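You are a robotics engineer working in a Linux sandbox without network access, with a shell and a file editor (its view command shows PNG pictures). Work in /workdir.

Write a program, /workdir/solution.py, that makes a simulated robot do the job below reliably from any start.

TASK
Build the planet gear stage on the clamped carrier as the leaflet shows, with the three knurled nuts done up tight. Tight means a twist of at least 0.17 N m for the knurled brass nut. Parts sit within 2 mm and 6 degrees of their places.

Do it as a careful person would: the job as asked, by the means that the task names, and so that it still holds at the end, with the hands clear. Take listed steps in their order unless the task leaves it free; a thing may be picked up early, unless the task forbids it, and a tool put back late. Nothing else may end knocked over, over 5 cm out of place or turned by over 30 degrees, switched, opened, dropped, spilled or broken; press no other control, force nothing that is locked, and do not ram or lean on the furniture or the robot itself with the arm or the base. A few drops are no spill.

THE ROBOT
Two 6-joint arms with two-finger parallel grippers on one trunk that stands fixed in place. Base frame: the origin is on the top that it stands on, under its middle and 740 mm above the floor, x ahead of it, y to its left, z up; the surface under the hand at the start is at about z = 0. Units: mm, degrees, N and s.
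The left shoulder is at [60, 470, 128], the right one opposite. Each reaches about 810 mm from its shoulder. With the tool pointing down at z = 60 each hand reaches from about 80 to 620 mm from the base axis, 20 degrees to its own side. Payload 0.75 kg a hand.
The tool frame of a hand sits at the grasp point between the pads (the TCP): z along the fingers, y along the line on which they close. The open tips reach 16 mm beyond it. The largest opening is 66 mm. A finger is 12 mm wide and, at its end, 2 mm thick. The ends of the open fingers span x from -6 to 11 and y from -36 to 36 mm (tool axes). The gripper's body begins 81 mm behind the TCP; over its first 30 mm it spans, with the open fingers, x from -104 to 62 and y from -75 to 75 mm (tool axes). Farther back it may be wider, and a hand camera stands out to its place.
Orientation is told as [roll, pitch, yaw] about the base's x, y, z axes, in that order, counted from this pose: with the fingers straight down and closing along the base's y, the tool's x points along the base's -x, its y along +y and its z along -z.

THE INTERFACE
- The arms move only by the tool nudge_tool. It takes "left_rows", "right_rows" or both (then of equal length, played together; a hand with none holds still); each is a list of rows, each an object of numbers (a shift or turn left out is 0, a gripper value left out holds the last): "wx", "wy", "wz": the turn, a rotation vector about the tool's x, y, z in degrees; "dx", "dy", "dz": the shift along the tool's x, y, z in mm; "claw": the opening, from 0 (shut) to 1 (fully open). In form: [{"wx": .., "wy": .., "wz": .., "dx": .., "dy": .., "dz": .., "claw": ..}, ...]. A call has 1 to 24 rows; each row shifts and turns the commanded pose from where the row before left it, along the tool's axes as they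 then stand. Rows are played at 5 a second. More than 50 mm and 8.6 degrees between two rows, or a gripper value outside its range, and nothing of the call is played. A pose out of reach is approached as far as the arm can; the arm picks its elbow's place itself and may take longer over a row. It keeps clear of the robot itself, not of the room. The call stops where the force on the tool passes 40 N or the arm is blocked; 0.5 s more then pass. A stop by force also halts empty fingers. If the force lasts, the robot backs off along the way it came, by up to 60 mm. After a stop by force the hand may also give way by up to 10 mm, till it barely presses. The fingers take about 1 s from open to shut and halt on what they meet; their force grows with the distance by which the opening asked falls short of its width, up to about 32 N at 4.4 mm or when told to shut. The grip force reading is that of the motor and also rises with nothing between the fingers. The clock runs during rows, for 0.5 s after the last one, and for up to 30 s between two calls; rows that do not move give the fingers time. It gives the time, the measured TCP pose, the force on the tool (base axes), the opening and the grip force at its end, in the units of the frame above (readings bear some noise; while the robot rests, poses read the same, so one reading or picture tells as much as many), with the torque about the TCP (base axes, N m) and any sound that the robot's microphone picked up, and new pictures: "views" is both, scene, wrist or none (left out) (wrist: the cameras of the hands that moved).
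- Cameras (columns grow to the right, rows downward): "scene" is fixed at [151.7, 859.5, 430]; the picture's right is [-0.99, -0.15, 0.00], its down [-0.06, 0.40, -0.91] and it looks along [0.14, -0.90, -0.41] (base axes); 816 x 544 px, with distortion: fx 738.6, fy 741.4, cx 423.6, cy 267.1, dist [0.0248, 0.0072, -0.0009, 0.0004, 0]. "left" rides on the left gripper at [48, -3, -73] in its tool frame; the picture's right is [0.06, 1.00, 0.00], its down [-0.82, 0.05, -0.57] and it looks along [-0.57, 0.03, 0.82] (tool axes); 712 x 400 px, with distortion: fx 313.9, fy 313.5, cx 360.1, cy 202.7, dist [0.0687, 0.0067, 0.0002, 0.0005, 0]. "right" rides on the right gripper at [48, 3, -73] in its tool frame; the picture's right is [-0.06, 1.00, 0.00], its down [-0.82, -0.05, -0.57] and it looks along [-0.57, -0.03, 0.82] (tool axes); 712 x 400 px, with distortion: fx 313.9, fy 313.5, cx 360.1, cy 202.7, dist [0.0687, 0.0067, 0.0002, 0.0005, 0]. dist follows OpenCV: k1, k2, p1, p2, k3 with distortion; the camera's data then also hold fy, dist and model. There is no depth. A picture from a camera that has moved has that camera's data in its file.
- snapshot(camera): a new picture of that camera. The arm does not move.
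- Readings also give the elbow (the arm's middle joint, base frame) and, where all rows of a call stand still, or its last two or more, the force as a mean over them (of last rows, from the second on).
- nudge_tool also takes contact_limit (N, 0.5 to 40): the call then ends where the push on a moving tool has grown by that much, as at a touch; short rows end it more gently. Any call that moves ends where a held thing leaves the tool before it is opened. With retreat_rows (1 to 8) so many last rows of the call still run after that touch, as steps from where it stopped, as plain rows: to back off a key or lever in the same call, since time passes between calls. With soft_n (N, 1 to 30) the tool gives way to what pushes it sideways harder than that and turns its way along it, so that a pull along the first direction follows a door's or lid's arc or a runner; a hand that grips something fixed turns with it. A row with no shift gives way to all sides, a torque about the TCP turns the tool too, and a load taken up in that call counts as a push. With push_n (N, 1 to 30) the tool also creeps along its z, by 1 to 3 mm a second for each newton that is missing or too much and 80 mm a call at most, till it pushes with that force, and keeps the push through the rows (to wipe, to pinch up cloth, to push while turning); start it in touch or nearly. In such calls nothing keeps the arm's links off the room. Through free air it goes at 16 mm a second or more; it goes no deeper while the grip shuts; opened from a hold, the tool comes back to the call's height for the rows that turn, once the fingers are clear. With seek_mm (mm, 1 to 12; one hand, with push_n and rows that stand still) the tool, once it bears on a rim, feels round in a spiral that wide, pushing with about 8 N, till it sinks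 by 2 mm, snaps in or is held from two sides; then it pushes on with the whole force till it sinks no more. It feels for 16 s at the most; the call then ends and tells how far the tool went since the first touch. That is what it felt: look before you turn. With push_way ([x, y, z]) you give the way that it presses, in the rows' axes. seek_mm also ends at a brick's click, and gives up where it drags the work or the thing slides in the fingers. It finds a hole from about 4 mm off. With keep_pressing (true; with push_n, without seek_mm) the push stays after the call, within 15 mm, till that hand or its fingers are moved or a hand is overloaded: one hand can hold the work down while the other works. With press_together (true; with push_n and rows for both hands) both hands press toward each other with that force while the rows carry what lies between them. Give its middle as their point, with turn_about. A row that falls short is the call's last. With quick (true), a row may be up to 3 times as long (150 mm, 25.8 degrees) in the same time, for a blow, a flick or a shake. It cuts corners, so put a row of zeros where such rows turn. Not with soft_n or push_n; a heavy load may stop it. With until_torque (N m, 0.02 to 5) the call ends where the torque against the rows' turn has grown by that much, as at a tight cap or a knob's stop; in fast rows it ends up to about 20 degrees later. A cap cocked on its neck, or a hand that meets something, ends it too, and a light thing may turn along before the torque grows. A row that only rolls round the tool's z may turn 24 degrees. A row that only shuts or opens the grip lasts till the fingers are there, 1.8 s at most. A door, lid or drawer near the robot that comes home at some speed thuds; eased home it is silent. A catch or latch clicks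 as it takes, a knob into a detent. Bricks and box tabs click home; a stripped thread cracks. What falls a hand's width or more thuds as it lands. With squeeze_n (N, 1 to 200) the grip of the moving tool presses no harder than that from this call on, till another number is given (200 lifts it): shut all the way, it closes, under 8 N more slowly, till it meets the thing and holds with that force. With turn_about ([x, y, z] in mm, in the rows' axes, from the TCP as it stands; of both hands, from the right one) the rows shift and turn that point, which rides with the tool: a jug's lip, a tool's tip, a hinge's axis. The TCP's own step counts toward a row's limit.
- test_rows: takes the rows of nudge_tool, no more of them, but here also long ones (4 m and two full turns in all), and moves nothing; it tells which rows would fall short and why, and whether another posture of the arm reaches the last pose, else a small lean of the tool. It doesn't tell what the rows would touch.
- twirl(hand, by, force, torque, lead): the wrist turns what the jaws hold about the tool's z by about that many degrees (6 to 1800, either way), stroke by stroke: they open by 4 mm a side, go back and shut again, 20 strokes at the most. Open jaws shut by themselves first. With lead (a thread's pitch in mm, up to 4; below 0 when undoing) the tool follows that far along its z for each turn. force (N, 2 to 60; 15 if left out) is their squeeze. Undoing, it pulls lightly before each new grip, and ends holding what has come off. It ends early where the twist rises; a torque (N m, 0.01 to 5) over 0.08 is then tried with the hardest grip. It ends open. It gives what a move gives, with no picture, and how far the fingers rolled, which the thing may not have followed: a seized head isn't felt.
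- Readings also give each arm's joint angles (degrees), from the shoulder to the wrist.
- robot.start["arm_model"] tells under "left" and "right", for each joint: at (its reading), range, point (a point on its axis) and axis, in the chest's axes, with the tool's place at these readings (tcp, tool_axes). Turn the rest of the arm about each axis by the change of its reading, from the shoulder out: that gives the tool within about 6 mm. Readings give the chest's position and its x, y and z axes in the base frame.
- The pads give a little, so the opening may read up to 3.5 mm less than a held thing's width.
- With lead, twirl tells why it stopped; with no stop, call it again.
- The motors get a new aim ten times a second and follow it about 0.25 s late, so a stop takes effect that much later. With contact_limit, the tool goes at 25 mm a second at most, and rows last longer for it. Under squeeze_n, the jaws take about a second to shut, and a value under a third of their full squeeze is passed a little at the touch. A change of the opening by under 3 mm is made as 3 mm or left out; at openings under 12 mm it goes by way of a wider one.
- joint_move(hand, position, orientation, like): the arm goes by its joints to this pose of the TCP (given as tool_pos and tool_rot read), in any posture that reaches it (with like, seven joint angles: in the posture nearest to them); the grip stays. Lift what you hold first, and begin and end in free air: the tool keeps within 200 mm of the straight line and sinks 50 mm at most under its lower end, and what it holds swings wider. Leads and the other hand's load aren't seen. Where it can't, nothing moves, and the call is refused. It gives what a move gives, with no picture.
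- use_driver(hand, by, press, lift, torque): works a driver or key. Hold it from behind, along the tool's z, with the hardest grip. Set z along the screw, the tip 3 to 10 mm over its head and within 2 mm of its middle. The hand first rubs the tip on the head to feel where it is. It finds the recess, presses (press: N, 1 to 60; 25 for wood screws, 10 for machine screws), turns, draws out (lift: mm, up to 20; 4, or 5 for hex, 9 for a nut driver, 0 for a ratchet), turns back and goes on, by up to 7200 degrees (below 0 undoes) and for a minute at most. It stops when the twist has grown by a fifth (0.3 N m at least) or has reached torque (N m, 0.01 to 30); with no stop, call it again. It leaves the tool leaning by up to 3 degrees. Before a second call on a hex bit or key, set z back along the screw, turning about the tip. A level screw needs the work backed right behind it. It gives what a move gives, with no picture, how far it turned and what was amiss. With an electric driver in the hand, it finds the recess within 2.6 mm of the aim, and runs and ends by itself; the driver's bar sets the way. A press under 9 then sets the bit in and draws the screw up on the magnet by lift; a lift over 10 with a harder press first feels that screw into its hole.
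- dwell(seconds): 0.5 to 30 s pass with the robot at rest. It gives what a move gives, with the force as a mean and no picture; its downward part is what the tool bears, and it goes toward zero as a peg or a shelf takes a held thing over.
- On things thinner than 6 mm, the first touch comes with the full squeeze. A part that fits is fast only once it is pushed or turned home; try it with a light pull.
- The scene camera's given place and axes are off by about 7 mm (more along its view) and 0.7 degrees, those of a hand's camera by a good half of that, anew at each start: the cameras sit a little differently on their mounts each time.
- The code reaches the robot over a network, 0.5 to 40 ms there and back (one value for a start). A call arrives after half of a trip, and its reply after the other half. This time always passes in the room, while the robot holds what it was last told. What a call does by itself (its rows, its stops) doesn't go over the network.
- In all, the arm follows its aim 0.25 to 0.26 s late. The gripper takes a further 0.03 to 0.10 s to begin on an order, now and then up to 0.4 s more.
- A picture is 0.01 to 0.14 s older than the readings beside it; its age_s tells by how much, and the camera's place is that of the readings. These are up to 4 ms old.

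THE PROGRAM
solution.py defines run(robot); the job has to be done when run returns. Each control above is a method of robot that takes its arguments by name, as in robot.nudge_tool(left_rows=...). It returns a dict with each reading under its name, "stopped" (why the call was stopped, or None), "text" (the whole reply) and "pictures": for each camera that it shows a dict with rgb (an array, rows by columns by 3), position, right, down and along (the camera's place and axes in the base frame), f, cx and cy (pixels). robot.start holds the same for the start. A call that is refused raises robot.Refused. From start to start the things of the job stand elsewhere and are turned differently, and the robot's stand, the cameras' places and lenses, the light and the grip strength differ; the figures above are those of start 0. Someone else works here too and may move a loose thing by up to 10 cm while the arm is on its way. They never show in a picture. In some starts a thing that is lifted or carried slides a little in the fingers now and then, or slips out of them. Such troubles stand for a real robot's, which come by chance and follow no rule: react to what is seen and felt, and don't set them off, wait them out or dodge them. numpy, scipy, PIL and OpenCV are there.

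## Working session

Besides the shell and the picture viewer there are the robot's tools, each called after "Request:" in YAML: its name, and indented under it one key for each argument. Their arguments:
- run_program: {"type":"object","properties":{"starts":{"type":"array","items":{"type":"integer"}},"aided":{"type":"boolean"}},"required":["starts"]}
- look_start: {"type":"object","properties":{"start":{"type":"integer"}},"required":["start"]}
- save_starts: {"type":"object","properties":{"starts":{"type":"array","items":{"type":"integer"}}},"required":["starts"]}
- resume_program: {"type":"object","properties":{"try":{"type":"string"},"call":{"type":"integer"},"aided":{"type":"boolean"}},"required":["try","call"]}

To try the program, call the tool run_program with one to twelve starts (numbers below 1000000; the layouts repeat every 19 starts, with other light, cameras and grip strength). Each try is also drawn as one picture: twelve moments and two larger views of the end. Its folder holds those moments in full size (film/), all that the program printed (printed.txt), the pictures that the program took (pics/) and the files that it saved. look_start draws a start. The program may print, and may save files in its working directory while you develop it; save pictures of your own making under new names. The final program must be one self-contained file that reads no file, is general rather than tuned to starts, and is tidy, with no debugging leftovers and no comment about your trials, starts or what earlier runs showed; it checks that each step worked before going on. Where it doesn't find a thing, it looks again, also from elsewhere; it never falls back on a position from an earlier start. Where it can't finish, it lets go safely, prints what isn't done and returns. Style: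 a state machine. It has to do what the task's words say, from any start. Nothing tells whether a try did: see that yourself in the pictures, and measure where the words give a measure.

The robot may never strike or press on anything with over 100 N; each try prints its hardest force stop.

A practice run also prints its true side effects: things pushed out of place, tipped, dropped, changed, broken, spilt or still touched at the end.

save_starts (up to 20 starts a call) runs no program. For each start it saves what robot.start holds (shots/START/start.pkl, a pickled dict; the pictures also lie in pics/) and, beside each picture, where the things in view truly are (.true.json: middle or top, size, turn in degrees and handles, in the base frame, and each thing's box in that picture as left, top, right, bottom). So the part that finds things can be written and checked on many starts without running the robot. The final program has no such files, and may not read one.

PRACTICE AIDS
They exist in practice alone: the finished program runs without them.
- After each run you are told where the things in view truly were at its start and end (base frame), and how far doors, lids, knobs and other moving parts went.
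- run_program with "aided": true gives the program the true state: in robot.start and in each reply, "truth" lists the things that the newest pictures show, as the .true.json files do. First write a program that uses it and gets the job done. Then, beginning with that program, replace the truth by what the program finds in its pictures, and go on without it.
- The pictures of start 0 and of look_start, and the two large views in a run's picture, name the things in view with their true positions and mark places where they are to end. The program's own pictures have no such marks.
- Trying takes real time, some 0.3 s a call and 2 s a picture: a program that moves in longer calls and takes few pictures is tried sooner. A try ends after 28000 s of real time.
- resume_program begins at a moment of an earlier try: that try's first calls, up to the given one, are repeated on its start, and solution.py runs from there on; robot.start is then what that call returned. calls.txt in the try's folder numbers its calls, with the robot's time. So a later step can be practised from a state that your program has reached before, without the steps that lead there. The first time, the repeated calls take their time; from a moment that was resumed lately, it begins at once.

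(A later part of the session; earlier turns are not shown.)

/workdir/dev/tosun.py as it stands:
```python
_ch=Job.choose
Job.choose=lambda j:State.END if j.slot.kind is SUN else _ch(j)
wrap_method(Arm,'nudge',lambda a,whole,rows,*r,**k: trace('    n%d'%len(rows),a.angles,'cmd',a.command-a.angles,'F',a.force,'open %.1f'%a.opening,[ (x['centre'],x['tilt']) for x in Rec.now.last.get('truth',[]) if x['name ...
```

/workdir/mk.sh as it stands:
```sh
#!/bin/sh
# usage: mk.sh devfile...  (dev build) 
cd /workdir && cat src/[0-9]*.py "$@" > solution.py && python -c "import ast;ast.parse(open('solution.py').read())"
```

```bash
cd /workdir; sed -n 380,740p src/80_job.py
```

```text
        arm.rise(max(self.too_low(arm.tool), 30), look=True)
        self.see_held(arm.view())
        return State.SET_DOWN if self.move.rest else State.CARRY

    def set_down(self):
        arm, rest = self.arm, self.move.rest

        def target():
            return self.standing(rest) @ inverse(self.held)

        self.travel(shifted(target(), 25 * UP), look=True)
        self.see_held(arm.view())
        for attempt in range(4):
            arm.dip(shifted(target(), -UP * (1 + attempt)), rise=10 * (attempt > 0))
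            if arm.tool[2, 3] < target()[2, 3] + 1.5:
                break
        place = (arm.tool @ self.held @ pose(None, UP * rest.kind.height / 2))[:2, 3]
        self.let_go(arm.opening + 18)
        arm.rise(40, pace=15)
        if not self.move.part.tilt:
            self.table.parts.append(replace(rest, place=place, score=1.0))
            return self.setback(State.CHOOSE, 'it could not be set down so that a hand can fit it')
        self.table.lose(rest.kind)
        self.table.add_lead(Part(rest.kind, 0, place, score=1.0, sure=True))
        self.survey.suspect(0.3, place)
        return self.setback(State.INSPECT, 'it could not be stood up')

    def carry(self):
        if self.swung > self.SWUNG:
            return self.start_over('it turned in the fingers')
        self.travel(self.aim(CLEAR), look=True)
        self.see_work()
        self.arm.go(self.arm.within_reach(self.aim(self.slot.clear)), pace=15, look=True)
        self.see_work()
        return State.INSERT

    @property
    def swung(self):
        """By how many degrees the part has tipped in the fingers since they took it."""
        return tilt_of(self.move.hold @ self.held)

    @property
    def entered(self):
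        deep = self.height < self.slot.entry - (2.0 if self.slot.kind is NUT else 2.5)
        return deep and self.offset < 3.5 and tilt_of(self.arm.tool @ self.held) < 5

    def line_up(self):
        """Brings the held part just over its hole; tells whether it hangs true there."""
        for _ in range(3):
            if self.swung > self.SWUNG:
                break
            self.arm.probe(self.aim(self.slot.entry + 7), look=True)
            self.see_work()
            if self.height > self.slot.entry + 1 and self.offset < 2 and tilt_of(self.arm.tool @ self.held) < 2:
                return True
        return False

    def insert(self):
        """Dips the part at its hole; where it lands on the rim, small rounds shake it in, or it is lifted for another dip."""
        arm, kind = self.arm, self.slot.kind
        for attempt in range(8):
            lined_up = attempt % 2 == 0 and self.line_up()
            if self.swung > self.SWUNG:
                return self.start_over('it turned in the fingers')
            arm.dip(self.aim(self.slot.entry - 5), rise=15 * (not lined_up), look=True)
            arm.learn_lag(self.aim(self.height))
            lag = arm.lag
            for turn in range(3 * (kind not in (PIN, BEARING))):
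                if self.entered or self.offset > (2.6 if kind is RING else 1.6):
                    break
                self.wiggle(self.height - 6 - turn, 1.5 + turn / 2, turn > 0)
                arm.learn_lag(self.aim(self.height), 1)
            # A part that is pushed on a rim may give way in the fingers, so that the hand sinks without it.
            if self.see_held(arm.view()) and self.entered:
                return State.START_NUT if kind is NUT else State.LOWER
            arm.lag = lag
        return self.start_over('it did not go in')

    def wiggle(self, height, circle, twists):
        """Pushes the held part down in a small round; a gear or the plate may also be turned to and fro."""
        twist = {PLANET: 8, RING: 5, SUN: 14, PLATE: 3}.get(self.slot.kind, 0) * twists
        self.arm.dip(self.aim(height), circle=circle, twist=twist, about=self.slot_pose(height)[:3, 3])

    def start_over(self, trouble):
        """Takes the held part back to the table, to be taken in another way."""
        self.planner.shunned.append((self.arm, self.arm.tool))
        self.withdraw()
        return self.setback(State.SET_DOWN if self.plan_rest() else State.END, trouble)

    def plan_rest(self):
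        """Finds a place on the table for the held part."""
        for hold in (inverse(self.held), self.move.hold):
            way = Move(0.0, self.arm, replace(self.move.part, place=self.arm.tool[:2, 3]), hold)
            self.move = replace(self.move, rest=self.planner.shift([way], {arm: 0.0 for arm in self.arms}).rest)
            if self.move.rest:
                self.held = inverse(hold)
                break
        return self.move.rest is not None

    def lower(self):
        arm, slot, stuck = self.arm, self.slot, 0
        while self.height > slot.loose + 1.2 and stuck < 5:
            before = self.height
            self.wiggle(max(before - 7 - stuck, slot.loose - 1 - 2 * stuck), (1.2 + 0.4 * stuck) * (stuck > 0), stuck > 1)
            arm.learn_lag(self.aim(self.height), 0.5)
            stuck = stuck + 1 if before - self.height < 1 else 0
        for _ in range(4 * (slot.kind is RING)):
            if self.offset > 1.2:       # a tooth may stand on a planet's, tip to tip
                self.wiggle(slot.loose, 0, True)
                arm.learn_lag(self.aim(self.height), 0.5)
        arm.dip(self.aim(self.height), look=True)
        askew = not self.see_held(arm.view()) or tilt_of(arm.tool @ self.held) > (5 if slot.kind.broad else 10)
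        if askew or self.height > slot.loose + (7 if slot.kind is BEARING else 5):
            arm.rise(max(self.too_low(arm.tool), 10), pace=8)
            return self.setback(State.CARRY, 'it jammed on its way down')
        self.let_go(slot.kind.width + 6)
        return State.CHECK

    def start_nut(self):
        arm = self.arm
        arm.dip(self.aim(self.height - 3))
        turn = min(60, roll_allowed(lean_of(arm.tool)), arm.chain.room_to_roll(arm.angles, 1))
        arm.roll(turn, 12)
        if self.height > self.slot.entry - 2 or self.offset > 3.5:
            return self.setback(State.CARRY, 'it did not take the thread')
        self.seen, self.turned, self.stalls = self.slot_pose(self.height), turn, []
        self.let_go(NUT.width + 10)
        return State.REACH_NUT

    def reach_nut(self):
        move = self.planner.strokes(self.slot, self.arm)
        if not np.isfinite(move.cost):
            self.trouble = 'no hand can turn it'
            return State.END
        self.move = replace(move, part=self.move.part)
        self.use(move.arm)
        self.travel(shifted(self.stroke_start(), 22 * UP), opening=NUT.width + 10, look=True)
        return State.TURN_NUT

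    def stroke_start(self):
        return self.slot_pose(self.seen_height) @ self.move.hold

    def turn_nut(self):
        arm, view = self.arm, self.arm.view()
        self.see_carrier(view)
        fit = self.see_placed(view, self.seen_height, 1.5)
        if fit.score < 0.3:
            return self.setback(State.CHECK, 'it was not seen on its stud')
        self.seen = fit.pose
        if not self.home_in(self.stroke_start, 1.8, 1.5, 2.0):
            return self.setback(State.REACH_NUT, 'the hand did not get round it')
        start = arm.chain.room_to_roll(arm.angles, 1)
        arm.grip(0, squeeze_n=200)
        if arm.opening > NUT.width - 4:
            self.judge(self.stroke())
        kept_hold = arm.opening > NUT.width - 4
        arm.grip(NUT.width + 10)
        if self.tight:
            return State.CHECK
        if not kept_hold:
            return self.setback(State.REACH_NUT, 'the fingers came off it')
        if self.turned > 2 * RUN_DOWN or len(self.stalls) > 2 * self.STALLS:
            self.turned, self.stalls = 1.4 * RUN_DOWN, self.stalls[:self.STALLS]
            self.planner.shunned.append((arm, arm.tool))
            return self.setback(State.REACH_NUT, 'it did not come tight')
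        arm.roll(arm.chain.room_to_roll(arm.angles, 1) - start, look=True)
        return State.TURN_NUT

    def stroke(self):
        """Turns the nut in the fingers, near its seat in steps; gives the twist after each of these.

        Fingers that slip on the knurl roll off it, so the stroke ends soon after the nut resists.
        """
        arm, twists = self.arm, [0.0]
        free = max((self.seen_height - self.slot.seat - 0.3) * 360 / PITCH, RUN_DOWN - 100 - self.turned)
        free = 0 if self.stalls else np.clip(free, 0, self.move.span)
        if free:
            arm.roll(free)
        place, left = arm.tool[:2, 3], self.move.span - free
        self.turned += free - 3
        while left > 4 and norm(arm.tool[:2, 3] - place) < 2:
            step = min(4.5 if self.stalls or max(twists[-3:]) > 0.13 else 12, left)
            arm.roll(step, step / 2.5, still=2)
            twists.append(arm.twist)
            left, self.turned = left - step, self.turned + step
            if max(twists) > self.SNUG:
                left = min(left, 30)
            else:
                place = arm.tool[:2, 3]
        return np.array(twists[-8:])

    def judge(self, twists):
        """Takes note of a stroke in which the fingers rode over the knurl: the nut then holds all that they can give."""
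        if twists.max() < 0.13 or self.turned < RUN_DOWN:
            self.stalls = []
        elif twists.max() > self.SNUG and (np.maximum.accumulate(twists) - twists).max() > 0.05:
            self.stalls.append(twists.max())

    @property
    def tight(self):
        """Weak fingers need more strokes at the seat than strong ones."""
        return sum(np.minimum(np.divide(self.stalls, self.STRONG), 1)) >= self.STALLS and max(self.stalls) > self.TIGHT

    def check(self):
        """Looks at the part in its slot, if need be from several sides."""
        arm, slot = self.arm, self.slot
        arm.rise(max(CLEAR - apply(arm.tool, [3, 0, TIP])[2], 10), pace=15, look=True)
        for side in (-1, 1, None):
            view = arm.view()
            self.see_carrier(view)
            seated, raised = (self.see_placed(view, slot.seat + by, 3) for by in (0, 7))
            fit = raised if raised.score > seated.score + 0.1 else seated
            miss = step_between(self.slot_pose(slot.seat), fit.pose)
            if fit.score > 0.4 and norm(miss[:2]) < 3:
                break
            if side is None:
                return self.setback(State.LOST, 'it was not seen in its place')
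            self.look_from(side)
        self.seen = fit.pose
        if slot.kind is NUT and not self.tight:
            return State.REACH_NUT
        presses = 3 if miss[2] > (1.2 if slot.kind is BEARING else 3) else int(slot.kind is BEARING)
        if slot.kind is not NUT and self.presses < presses:
            return State.PRESS
        if miss[2] > 4.5:
            self.trouble = 'it stands too high'
            return State.END
        self.table.fit(slot, self.move.turn)
        self.todo, self.planner.shunned = self.todo[1:], []
        self.setbacks, self.presses, self.turned, self.stalls, self.trouble = 0, 0, 0.0, [], None
        self.ring_shifted = slot.kind in (RING, SUN, BEARING)
        return State.CHOOSE

    def centre(self):
        """Looks from above where the ring lies in the play that its teeth leave it."""
        view = self.look_at(Part(RING, 0, self.carrier[:2, 3], level=DISC), [-UP], self.arms_in_turn)
        if view and self.see_carrier(view):
            home, cover = self.carrier @ upright(0, 0, DISC), [(self.table.built, self.carrier)]
            starts = [home] + [home @ upright(*polar(1.7, angle), 0) for angle in range(0, 360, 60)]
            fit = max((view.fit(RING_TOP, start, [2, 2, 0.5, 0.2, 0.2, 1], cover, (3, 2, 2, 1.5), home) for start in starts),
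                      key=SCORE)
            self.astray = (fit.pose - home)[:2, 3] if fit.score > 0.3 else self.astray
        amiss = norm(self.astray) > (1.1 if len(self.pushes) < 2 else 1.5)
        if amiss and len(self.pushes) < 3:
            return State.PUSH
        self.pushes = []
        if amiss and self.slot.kind is PLATE and self.sun_turns < 3:
            return State.TURN_SUN
        self.ring_shifted = False
        return State.CHOOSE

    def push(self):
        """Opens the hand beside the ring, so that the back of a finger pushes it to the middle."""
        side, give = self.pushes[-1] if self.pushes else (np.zeros(2), 1.0)
        give = min(give + 0.7 * self.astray @ side, 3.0)
        self.pushes.append((unit(self.astray), give))
        move = self.planner.push(self.astray, self.arm)
        if np.isfinite(move.cost):
            if self.reaches(move.arm, move.hold, 14) and self.see_carrier(self.arm.view()):
                self.arm.grip(opening_to_ring(inverse(self.carrier) @ self.arm.tool, give))
                self.arm.grip(14)
            self.arm.rise(50, pace=15)
        return State.CENTRE

    def turn_sun(self):
        """Turns the gears a little, since teeth that stand tip to tip hold the ring off the middle."""
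        arm, hold = self.move.arm, slot_of(SUN).frame(np.eye(4), slot_of(SUN).seat, self.move.turn) @ self.move.hold
        self.sun_turns += 1
        if self.reaches(arm, hold, SUN.width + 12):
            tools = np.array([spun(arm.tool, turn, self.carrier[:3, 3]) for turn in (-30, 30)])
            arm.grip(0)
            arm.go(arm.within_reach(tools[arm.margins(tools).min(-1).argmax()]), pace=10)
            arm.grip(SUN.width + 12)
        arm.rise(50, pace=15)
        return State.CENTRE

    def reaches(self, arm, hold, opening):
        """Brings an empty hand down to a pose in the carrier's frame; tells whether it got there."""
        self.use(arm)
        self.travel(shifted(self.carrier @ hold, 25 * UP), opening=opening, look=True)
        self.see_carrier(arm.view())
        return self.home_in(lambda: self.carrier @ hold, 1.5, 2, 2)

    def look_from(self, side):
        """Looks at the slot from the left or the right of where the hand is."""
        place = self.slot_pose(0)[:3, 3]
        tools = np.array([spun(self.arm.tool, side * turn, place) for turn in range(70, -1, -10)])
        self.travel(tools[np.argmax(self.arm.margins(tools).min(-1) > 1.5)], opening=FULL_OPENING, look=True)

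    def press(self):
        """Pushes the part home with the fingertips."""
        arm, kind = self.arm, self.slot.kind
        top = self.slot_pose(self.seen_height + kind.hold) @ self.move.hold
        self.presses += 1
        arm.go(arm.within_reach(shifted(top, 22 * UP)), pace=15, opening=kind.straddle)
        self.home_in(lambda: shifted(top, 7 * UP), 1.5, 3, 4)
        for depth in (3, 8 + 5 * self.presses):
            arm.dip(shifted(top, -depth * UP))
        arm.dip(shifted(top, 2 * UP), opening=kind.width + 6)
        return State.CHECK

    def lost(self):
        """A part that left the fingers over its slot may have fallen into it."""
        arm, kind = self.arm, self.slot.kind
        place = (self.slot_pose(0) if self.held is None else arm.tool @ self.held)[:2, 3]
        if self.held is not None:
            arm.grip(0)
            if arm.opening > Arm.EMPTY:
                arm.laden = True
                return State.SET_DOWN if self.move.rest else State.CARRY
            over_slot = not self.move.rest and self.offset < 10
            self.let_go(kind.width + 6)
            if over_slot:
                return State.CHECK
        self.table.lose(kind)
        if kind.broad:
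            self.table.add_lead(Part(kind, 0, place, score=1.0))
        self.survey.suspect(0.3, place)
        return State.SEARCH

    def back_off(self):
        arm = self.arm
        self.planner.shunned.append((arm, self.grasp_pose if self.resume is State.APPROACH else arm.tool))
        if self.held is None and arm.opening < self.slot.kind.width + 4:
            arm.grip(self.slot.kind.width + 6)
        again = self.setbacks % 2 and not arm.stretched
        self.withdraw()
        arm.anchor()
        if self.held is not None:
            return State.CARRY if again and not self.move.rest or not self.plan_rest() else State.SET_DOWN
        if self.resume in (State.LOWER, State.START_NUT, State.REACH_NUT, State.TURN_NUT, State.CHECK, State.PRESS):
            return State.CHECK
        if self.resume is State.GRASP:
            return self.missing(self.trouble)
        return self.resume if self.resume in (State.LOCATE, State.CALIBRATE, State.SEARCH) else State.CHOOSE

    def end(self):
        """Lets go of what is held, takes the hands clear, and says how far the job got."""
        for action in (self.put_away, lambda: self.use(None)):
            try:
                action()
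            except (Blocked, Slipped):
                self.held = None
        if self.todo:
            names = ', '.join(slot.kind.name for slot in self.todo)
            print(f'Not done: {names}. Stopped at the {self.slot.kind.name}, as {self.trouble}.')
        if norm(self.astray) > 2:
            print(f'Not done: the ring lies {norm(self.astray):.1f} mm off its place.')
        elif not self.todo:
            print('The stage is built and the three nuts are tight.')

    def put_away(self):
        trouble = self.trouble
        if self.held is not None and self.plan_rest():
            self.set_down()
        self.trouble = trouble


def run(robot):
    Job(robot).run()
```

```bash
cd /workdir; ls runs | tail -5; ls runs/042_start216 | head -30; cat > dev/bend.py <<'E'
def prepare(job):
    for a in job.arms: a.least_bend=20.0
E
echo "042_start216 178" > dev/resume.txt; grep -n "^17[0-9] \|^18[0-9] " runs/042_start216/out.txt | cut -c1-220 | head -30; ./mk.sh dev/rec.py dev/hooks.py dev/bend.py dev/tosun.py
```

```text
040_start217
040_start218
040_start219
041_start216
042_start216
calls.txt
ck_104.pkl
ck_105.pkl
ck_111.pkl
ck_120.pkl
ck_121.pkl
ck_126.pkl
ck_135.pkl
ck_136.pkl
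ck_141.pkl
ck_148.pkl
ck_149.pkl
ck_154.pkl
ck_162.pkl
ck_163.pkl
ck_169.pkl
ck_177.pkl
ck_178.pkl
ck_184.pkl
ck_192.pkl
ck_193.pkl
ck_195.pkl
ck_201.pkl
ck_205.pkl
ck_209.pkl
ck_216.pkl
ck_223.pkl
ck_229.pkl
ck_232.pkl
ck_236.pkl
287:170 472s   see car 0.57 n688 [ 0. -0. -0. -0.] 
288:170 472s   held 0.56/0.56 n170 [-0.  -0.  -0.1  0.  -0.2  0. ] h 55.3 sw 0
289:171 474s   see car 0.63 n684 [ 0.  -0.1 -0.  -0. ] 
290:171 474s   held 0.57/0.57 n169 [ 0.1 -0.  -0.1  0.1 -0.2  0. ] h 28.1 sw 0
291:171 474s STATE INSERT 8
292:172 477s   dip r [ 0.2 -1.  -1.9] h 5.1 off 1.0 tilt 0.1 F [ 0.6 -0.5  2.4]
293:172 477s   see car 0.65 n795 [ 0.2  0.1 -0.1  0. ] 
294:172 477s   held 0.55/0.56 n168 [-0.1  0.   0.  -0.  -0.1 -0. ] h 5.2 sw 1
295:173 479s   dip  [ 0.3 -0.4  0.3] h -4.7 off 0.5 tilt 0.1 F [0. 0. 3.]
296:173 479s   held 0.58/0.58 n168 [-0.1  0.   0.1 -0.  -0.2 -0. ] h -4.8 sw 1
297:173 479s STATE LOWER 8
298:174 480s   dip  [-0.2 -0.   0.2] h -11.6 off 0.1 tilt 0.2 F [ 1.6 -1.9  3.4]
299:175 481s   dip  [-0.1  0.1 -0.5] h -15.5 off 0.2 tilt 0.1 F [0.2 1.7 2.9]
300:176 482s   dip  [-0.1  0.2 -0.5] h -16.0 off 0.3 tilt 0.2 F [-0.7  1.5  1.9]
301:176 482s   held 0.58/0.57 n168 [-0.2  0.   0.1 -0.1 -0.6 -0. ] h -16.1 sw 1
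302:177 484s   grip 39 -> 39.1
303:177 484s STATE CHECK 8
304:178 486s   see car 0.58 n854 [-0.1 -0.1  0.1 -0. ] 
305:178 486s   placed 0.86 n65 [-0.3  0.2 -1.  -0.  -0.3  0. ] TRUE [321.  52.] [26.0, 42.0] t0 y-19.0
306:178 486s   placed 0.47 n83 [-0.7  0.2  6.4 -0.5 -1.1 -0. ] TRUE [321.  52.] [26.0, 42.0] t0 y-19.0
307:178 486s STATE CHOOSE 9
308:178 486s PLAN ring right cost 2.5 at [ 132.4 -128.2] tilt 0 score 1.14 lean 0 span 12 
309:178 486s STATE APPROACH 9
310:179 490s     n14 [  1.4 -25.  112.7  -2.1 104.8   0.2] cmd [-0.9 -0.7 -0.3 -0.1  0.1 -0.9] F [ 3.  -0.9 -1.7] open 66.0 [([130.0, -127.0, 9.0], 0)]
311:180 493s     n12 [ 71.1  -0.1 107.1  -1.1  71.8   2.2] cmd [ 0.2 -0.3 -0.6  0.  -0.3 -0.3] F [-1.9 -7.4 -1.4] open 65.7 [([130.0, -127.0, 9.0], 0)]
312:180 493s   see part 0.77 n200 [ 0.4 -0.6  0.1  0. ] TRUE [ 130. -127.] [0.0, 18.0] t0 y39.0
313:181 498s     n6 [ 71.3   7.7 116.3  -1.1  54.7   2. ] cmd [-0.1 -0.2 -0.1  0.1 -0.1 -0.2] F [-0.5 -2.2  1.4] open 36.6 [([130.0, -127.0, 9.0], 0)]
314:181 498s   see part 0.78 n239 [-3.1  0.8 -0.3 -0. ] TRUE [ 130. -127.] [0.0, 18.0] t0 y39.0
315:181 498s STATE GRASP 9
316:182 500s     n9 [ 71.6  10.  117.5  -1.3  51.2   2.6] cmd [ 0.2 -0.2  0.  -0.2 -0.1 -0.2] F [ 1.2 -0.3  4.1] open 36.6 [([130.0, -127.0, 9.0], 0)]
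```

Request:
resume_program:
  try: "042_start216"
  call: 178
  aided: true

```text
start 216: the program ran to its end; ended at 587 s after 40 calls; force stops 1, the hardest at 40 N; side effects: none; picture: runs/043_start216/film.png
truly, at the start (base frame, mm): planet pin middle [522.0, -23.0, 20.0], turned -151.0 degrees; flanged bronze bush middle [250.0, 322.0, 10.0], turned 126.0 degrees; planet gear middle [156.0, 162.0, 8.0], turned 44.0 degrees; planet pin middle [351.0, 335.0, 20.0], turned 167.0 degrees; planet gear middle [498.0, 214.0, 8.0], turned -169.0 degrees; planet pin middle [615.0, 358.0, 20.0], turned -91.0 degrees; flanged bronze bush middle [553.0, 313.0, 10.0], turned -8.0 degrees; planet gear middle [233.0, 173.0, 8.0], turned 47.0 degrees; toothed ring gear middle [130.0, -127.0, 9.0], turned 39.0 degrees; sun gear shaft middle [375.0, -201.0, 27.0], turned -12.0 degrees; carrier top plate middle [284.0, -184.0, 9.0], turned 156.0 degrees; sun shaft bearing middle [440.0, -308.0, 4.0], turned 55.0 degrees; knurled brass nut middle [421.0, -368.0, 11.0], turned -62.0 degrees; knurled brass nut middle [448.0, -20.0, 11.0], turned -51.0 degrees; knurled brass nut middle [171.0, -276.0, 11.0], turned -23.0 degrees; leaflet middle [649.0, 48.0, 133.0], turned -90.0 degrees
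truly, at the end (base frame, mm): planet pin middle [322.0, 52.0, 32.0], turned -12.0 degrees; planet gear middle [321.0, 98.0, 34.0], turned 80.0 degrees; planet pin middle [362.0, 75.0, 32.0], turned 81.0 degrees; flanged bronze bush middle [321.0, 98.0, 34.0], turned 104.0 degrees; planet gear middle [322.0, 52.0, 34.0], turned -28.0 degrees; planet pin middle [321.0, 98.0, 32.0], turned -148.0 degrees; flanged bronze bush middle [322.0, 52.0, 34.0], turned -154.0 degrees; planet gear middle [362.0, 75.0, 34.0], turned 32.0 degrees; toothed ring gear middle [334.0, 76.0, 33.0], turned 101.0 degrees; sun gear shaft middle [375.0, -201.0, 27.0], turned -12.0 degrees; carrier top plate middle [284.0, -184.0, 9.0], turned 156.0 degrees; sun shaft bearing middle [440.0, -308.0, 4.0], turned 55.0 degrees; knurled brass nut middle [421.0, -368.0, 11.0], turned -62.0 degrees; knurled brass nut middle [448.0, -20.0, 11.0], turned -51.0 degrees; knurled brass nut middle [171.0, -276.0, 11.0], turned -23.0 degrees; safety goggles middle [655.0, 525.0, 37.0], turned -105.0 degrees
Not done: sun, plate, bearing, nut, nut, nut. Stopped at the sun, as None.
185 587
```

```bash
cd /workdir; grep -v "^[0-9]* [0-9]*s     n" runs/043_start216/out.txt | cut -c1-200
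```

```text
178 0s STATE CHOOSE 9
178 0s PLAN ring right cost 2.5 at [ 132.4 -128.2] tilt 0 score 1.14 lean 0 span 12 
178 0s STATE APPROACH 9
180 493s   see part 0.80 n199 [ 0.4 -0.8  0.1  0. ] TRUE [ 130. -127.] [0.0, 18.0] t0 y39.0
181 497s   see part 0.77 n244 [-2.8  0.6 -0.5  0. ] TRUE [ 130. -127.] [0.0, 18.0] t0 y39.0
181 497s STATE GRASP 9
182 500s   dip r [0.2 0.8 1.9]  F [0.3 1.  4.3]
182 500s   see part 0.71 n187 [-0.   0.1 -0.1  0. ] TRUE [ 130. -127.] [0.0, 18.0] t0 y39.0
183 503s   dip r [-0.1  0.6  0.9]  F [0.9 1.6 3.9]
184 504s   grip 0 -> 12.1
185 506s   held 0.79/0.83 n142 [ 0.7 -0.4  1.   0.3  0.  -0.5] h 53.4 sw 0
185 506s STATE CARRY 9
186 511s   see car 0.55 n615 [ 0.2  0.4  0.  -0. ] 
186 511s   held 0.77/0.78 n144 [-0.2 -0.2  0.7  0.4 -0.1  0.1] h 48.0 sw 1
187 513s   STOP stopped in row 4 (right hand): the force on the tool passed its limit at 40 N (the readings are from after the []
187 513s SETBACK 1 the right arm was stopped on its way at [298.2  44.1  71.7]
187 513s STATE BACK_OFF 9
191 519s STATE SET_DOWN 9
193 524s   held 0.82/0.82 n146 [ 0.  -0.1  0.4  0.3  0.  -0. ] h -18.2 sw 1
194 527s   dip  [-1.2 -0.9 -1.1]  F [ 0.6 -0.3  0.2]
195 529s   grip 30 -> 30.1
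196 531s SETBACK 2 it could not be set down so that a hand can fit it at [ 292.  -381.    63.6]
196 531s   SET 0 [ 280. -336.]
196 531s STATE CHOOSE 9
196 531s PLAN ring right cost 4.5 at [ 278.8 -337.1] tilt 0 score 1.00 lean 16 span 12 
196 531s STATE APPROACH 9
198 536s   see part 0.72 n247 [ 4.1  0.2 -0.3  0. ] TRUE [ 283. -335.] [0.0, 18.0] t0 y-21.0
199 540s   see part 0.68 n271 [-0.4  2.6 -1.   0. ] TRUE [ 283. -335.] [0.0, 18.0] t0 y-21.0
199 540s STATE GRASP 9
200 543s   dip r [-0.3  1.2  0.1]  F [0.7 0.6 4.9]
200 543s   see part 0.59 n253 [-0.   0.4 -1.  -0. ] TRUE [ 283. -335.] [0.0, 18.0] t0 y-21.0
201 544s   grip 0 -> 11.8
202 546s   held 0.46/0.67 n217 [-1.5  0.5  3.1 -1.2 -1.6 -0.8] h 52.6 sw 1
202 546s STATE CARRY 9
203 551s   see car 0.60 n532 [ 0.1  0.  -0.1 -0. ] 
203 551s   held 0.68/0.68 n220 [ 0.1  0.   0.1 -0.3 -0.4  0.2] h 45.1 sw 2
204 553s   see car 0.51 n641 [ 0.1  0.1 -0.   0. ] 
204 553s   held 0.69/0.69 n219 [-0.1 -0.1  0.1  0.  -0.2 -0.1] h 21.4 sw 2
204 553s STATE INSERT 9
205 556s   dip r [ 0.1 -1.6 -7.8] h -1.3 off 2.2 tilt 0.9 F [2.5 3.2 1.3]
205 556s   see car 0.48 n565 [-0.2  0.3 -0.2 -0. ] 
205 556s   held 0.70/0.71 n222 [-0.7 -0.   0.   0.2 -1.3 -0.3] h -1.0 sw 3
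206 559s   dip r [-0.4 -1.5 -3.9] h 2.4 off 2.2 tilt 1.0 F [-1.5 -1.2 -1.2]
206 559s   see car 0.52 n597 [-0.   0.1 -0.  -0. ] 
206 559s   held 0.72/0.73 n221 [-0.2 -0.  -0.   0.1 -0.4 -0.1] h 2.5 sw 4
207 562s   dip r [ 0.4 -0.1 -0.7] h 6.2 off 0.5 tilt 0.1 F [ 0.4  0.8 -0.2]
207 562s   see car 0.49 n584 [-0.   0.1  0.   0. ] 
207 562s   held 0.72/0.71 n221 [-0.  0.  0. -0.  0. -0.] h 6.2 sw 4
208 564s   dip  [ 1.4 -0.5 -0.1] h -4.9 off 1.7 tilt 0.2 F [1.9 1.6 0.2]
208 564s   held 0.66/0.65 n220 [ 0.1 -0.1 -0.2  0.3  0.2 -0. ] h -4.7 sw 3
208 564s STATE LOWER 9
209 566s   dip  [ 1.5 -0.7 -1.7] h -11.5 off 1.7 tilt 0.5 F [ -4.9 -10.8  -3. ]
210 568s   dip t [ 1.4  0.3 -3.1] h -12.1 off 1.6 tilt 0.1 F [-2.3 -4.8 -2.7]
211 571s   dip t [ 1.1 -0.2 -5.1] h -14.0 off 1.5 tilt 0.1 F [ 1.6  2.  -2.7]
212 574s   dip t [ 1.3 -1.1 -4.7] h -14.0 off 1.8 tilt 0.3 F [ -4.3 -10.4  -5.5]
213 576s   dip t [-1.9  0.2 -7.2] h -16.3 off 1.9 tilt 0.3 F [ 1.5  0.5 -3.9]
214 577s   dip  [-1.7  0.7 -1.9] h -18.2 off 2.2 tilt 0.1 F [1.9 3.8 0.4]
214 577s   held 0.63/0.63 n220 [-0.1 -0.1 -0.1  0.2 -0.3  0. ] h -18.1 sw 4
215 579s   grip 18 -> 18.9
215 579s STATE CHECK 9
216 581s   see car 0.38 n798 [ 0.2 -0.2 -0.   0. ] 
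216 581s   placed 0.71 n212 [-1.2  0.   0.2  0.2  0.4  0. ] TRUE [334.  76.] [24.0, 42.0] t0 y101.0
216 581s   placed 0.45 n213 [-2.7 -3.4  3.5  0.8 -1.9  0. ] TRUE [334.  76.] [24.0, 42.0] t0 y101.0
216 581s STATE CHOOSE 10
218 587s END 6 None
```

```bash
cd /workdir; ./mk.sh; md5sum solution.py; awk 'length>130' solution.py | wc -l; python -m pyflakes solution.py 2>&1 | head; for d in runs/039_* runs/040_* runs/041_*; do echo $d $(stat -c '%w' $d | cut -c12-19) $(ls -lt --time-style=full-iso $d/pics | sed -n '2p;$p' | awk '{print substr($7,1,8)}') $(stat -c '%y' $d/film.png | cut -c12-19) $(wc -l < $d/calls.txt); done; df -h /workdir | tail -1
```

```text
2c625de11e59d0382be0aeb6b86e05a2  solution.py
0
python3.13: No module named pyflakes
runs/039_start210 05:21:36 00:00:00 00:00:00 00:00:00 28
runs/040_start214 05:24:25 00:00:00 00:00:00 00:00:00 711
runs/040_start215 05:24:51 00:00:00 00:00:00 00:00:00 721
runs/040_start216 05:24:23 00:00:00 00:00:00 00:00:00 798
runs/040_start217 05:24:46 00:00:00 00:00:00 00:00:00 744
runs/040_start218 05:24:28 00:00:00 00:00:00 00:00:00 766
runs/040_start219 05:24:24 00:00:00 00:00:00 00:00:00 830
runs/041_start216 06:29:36 00:00:00 190
/dev/vda        252G   19G   63G  23% /
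ls: cannot access 'runs/041_start216/pics': No such file or directory
```

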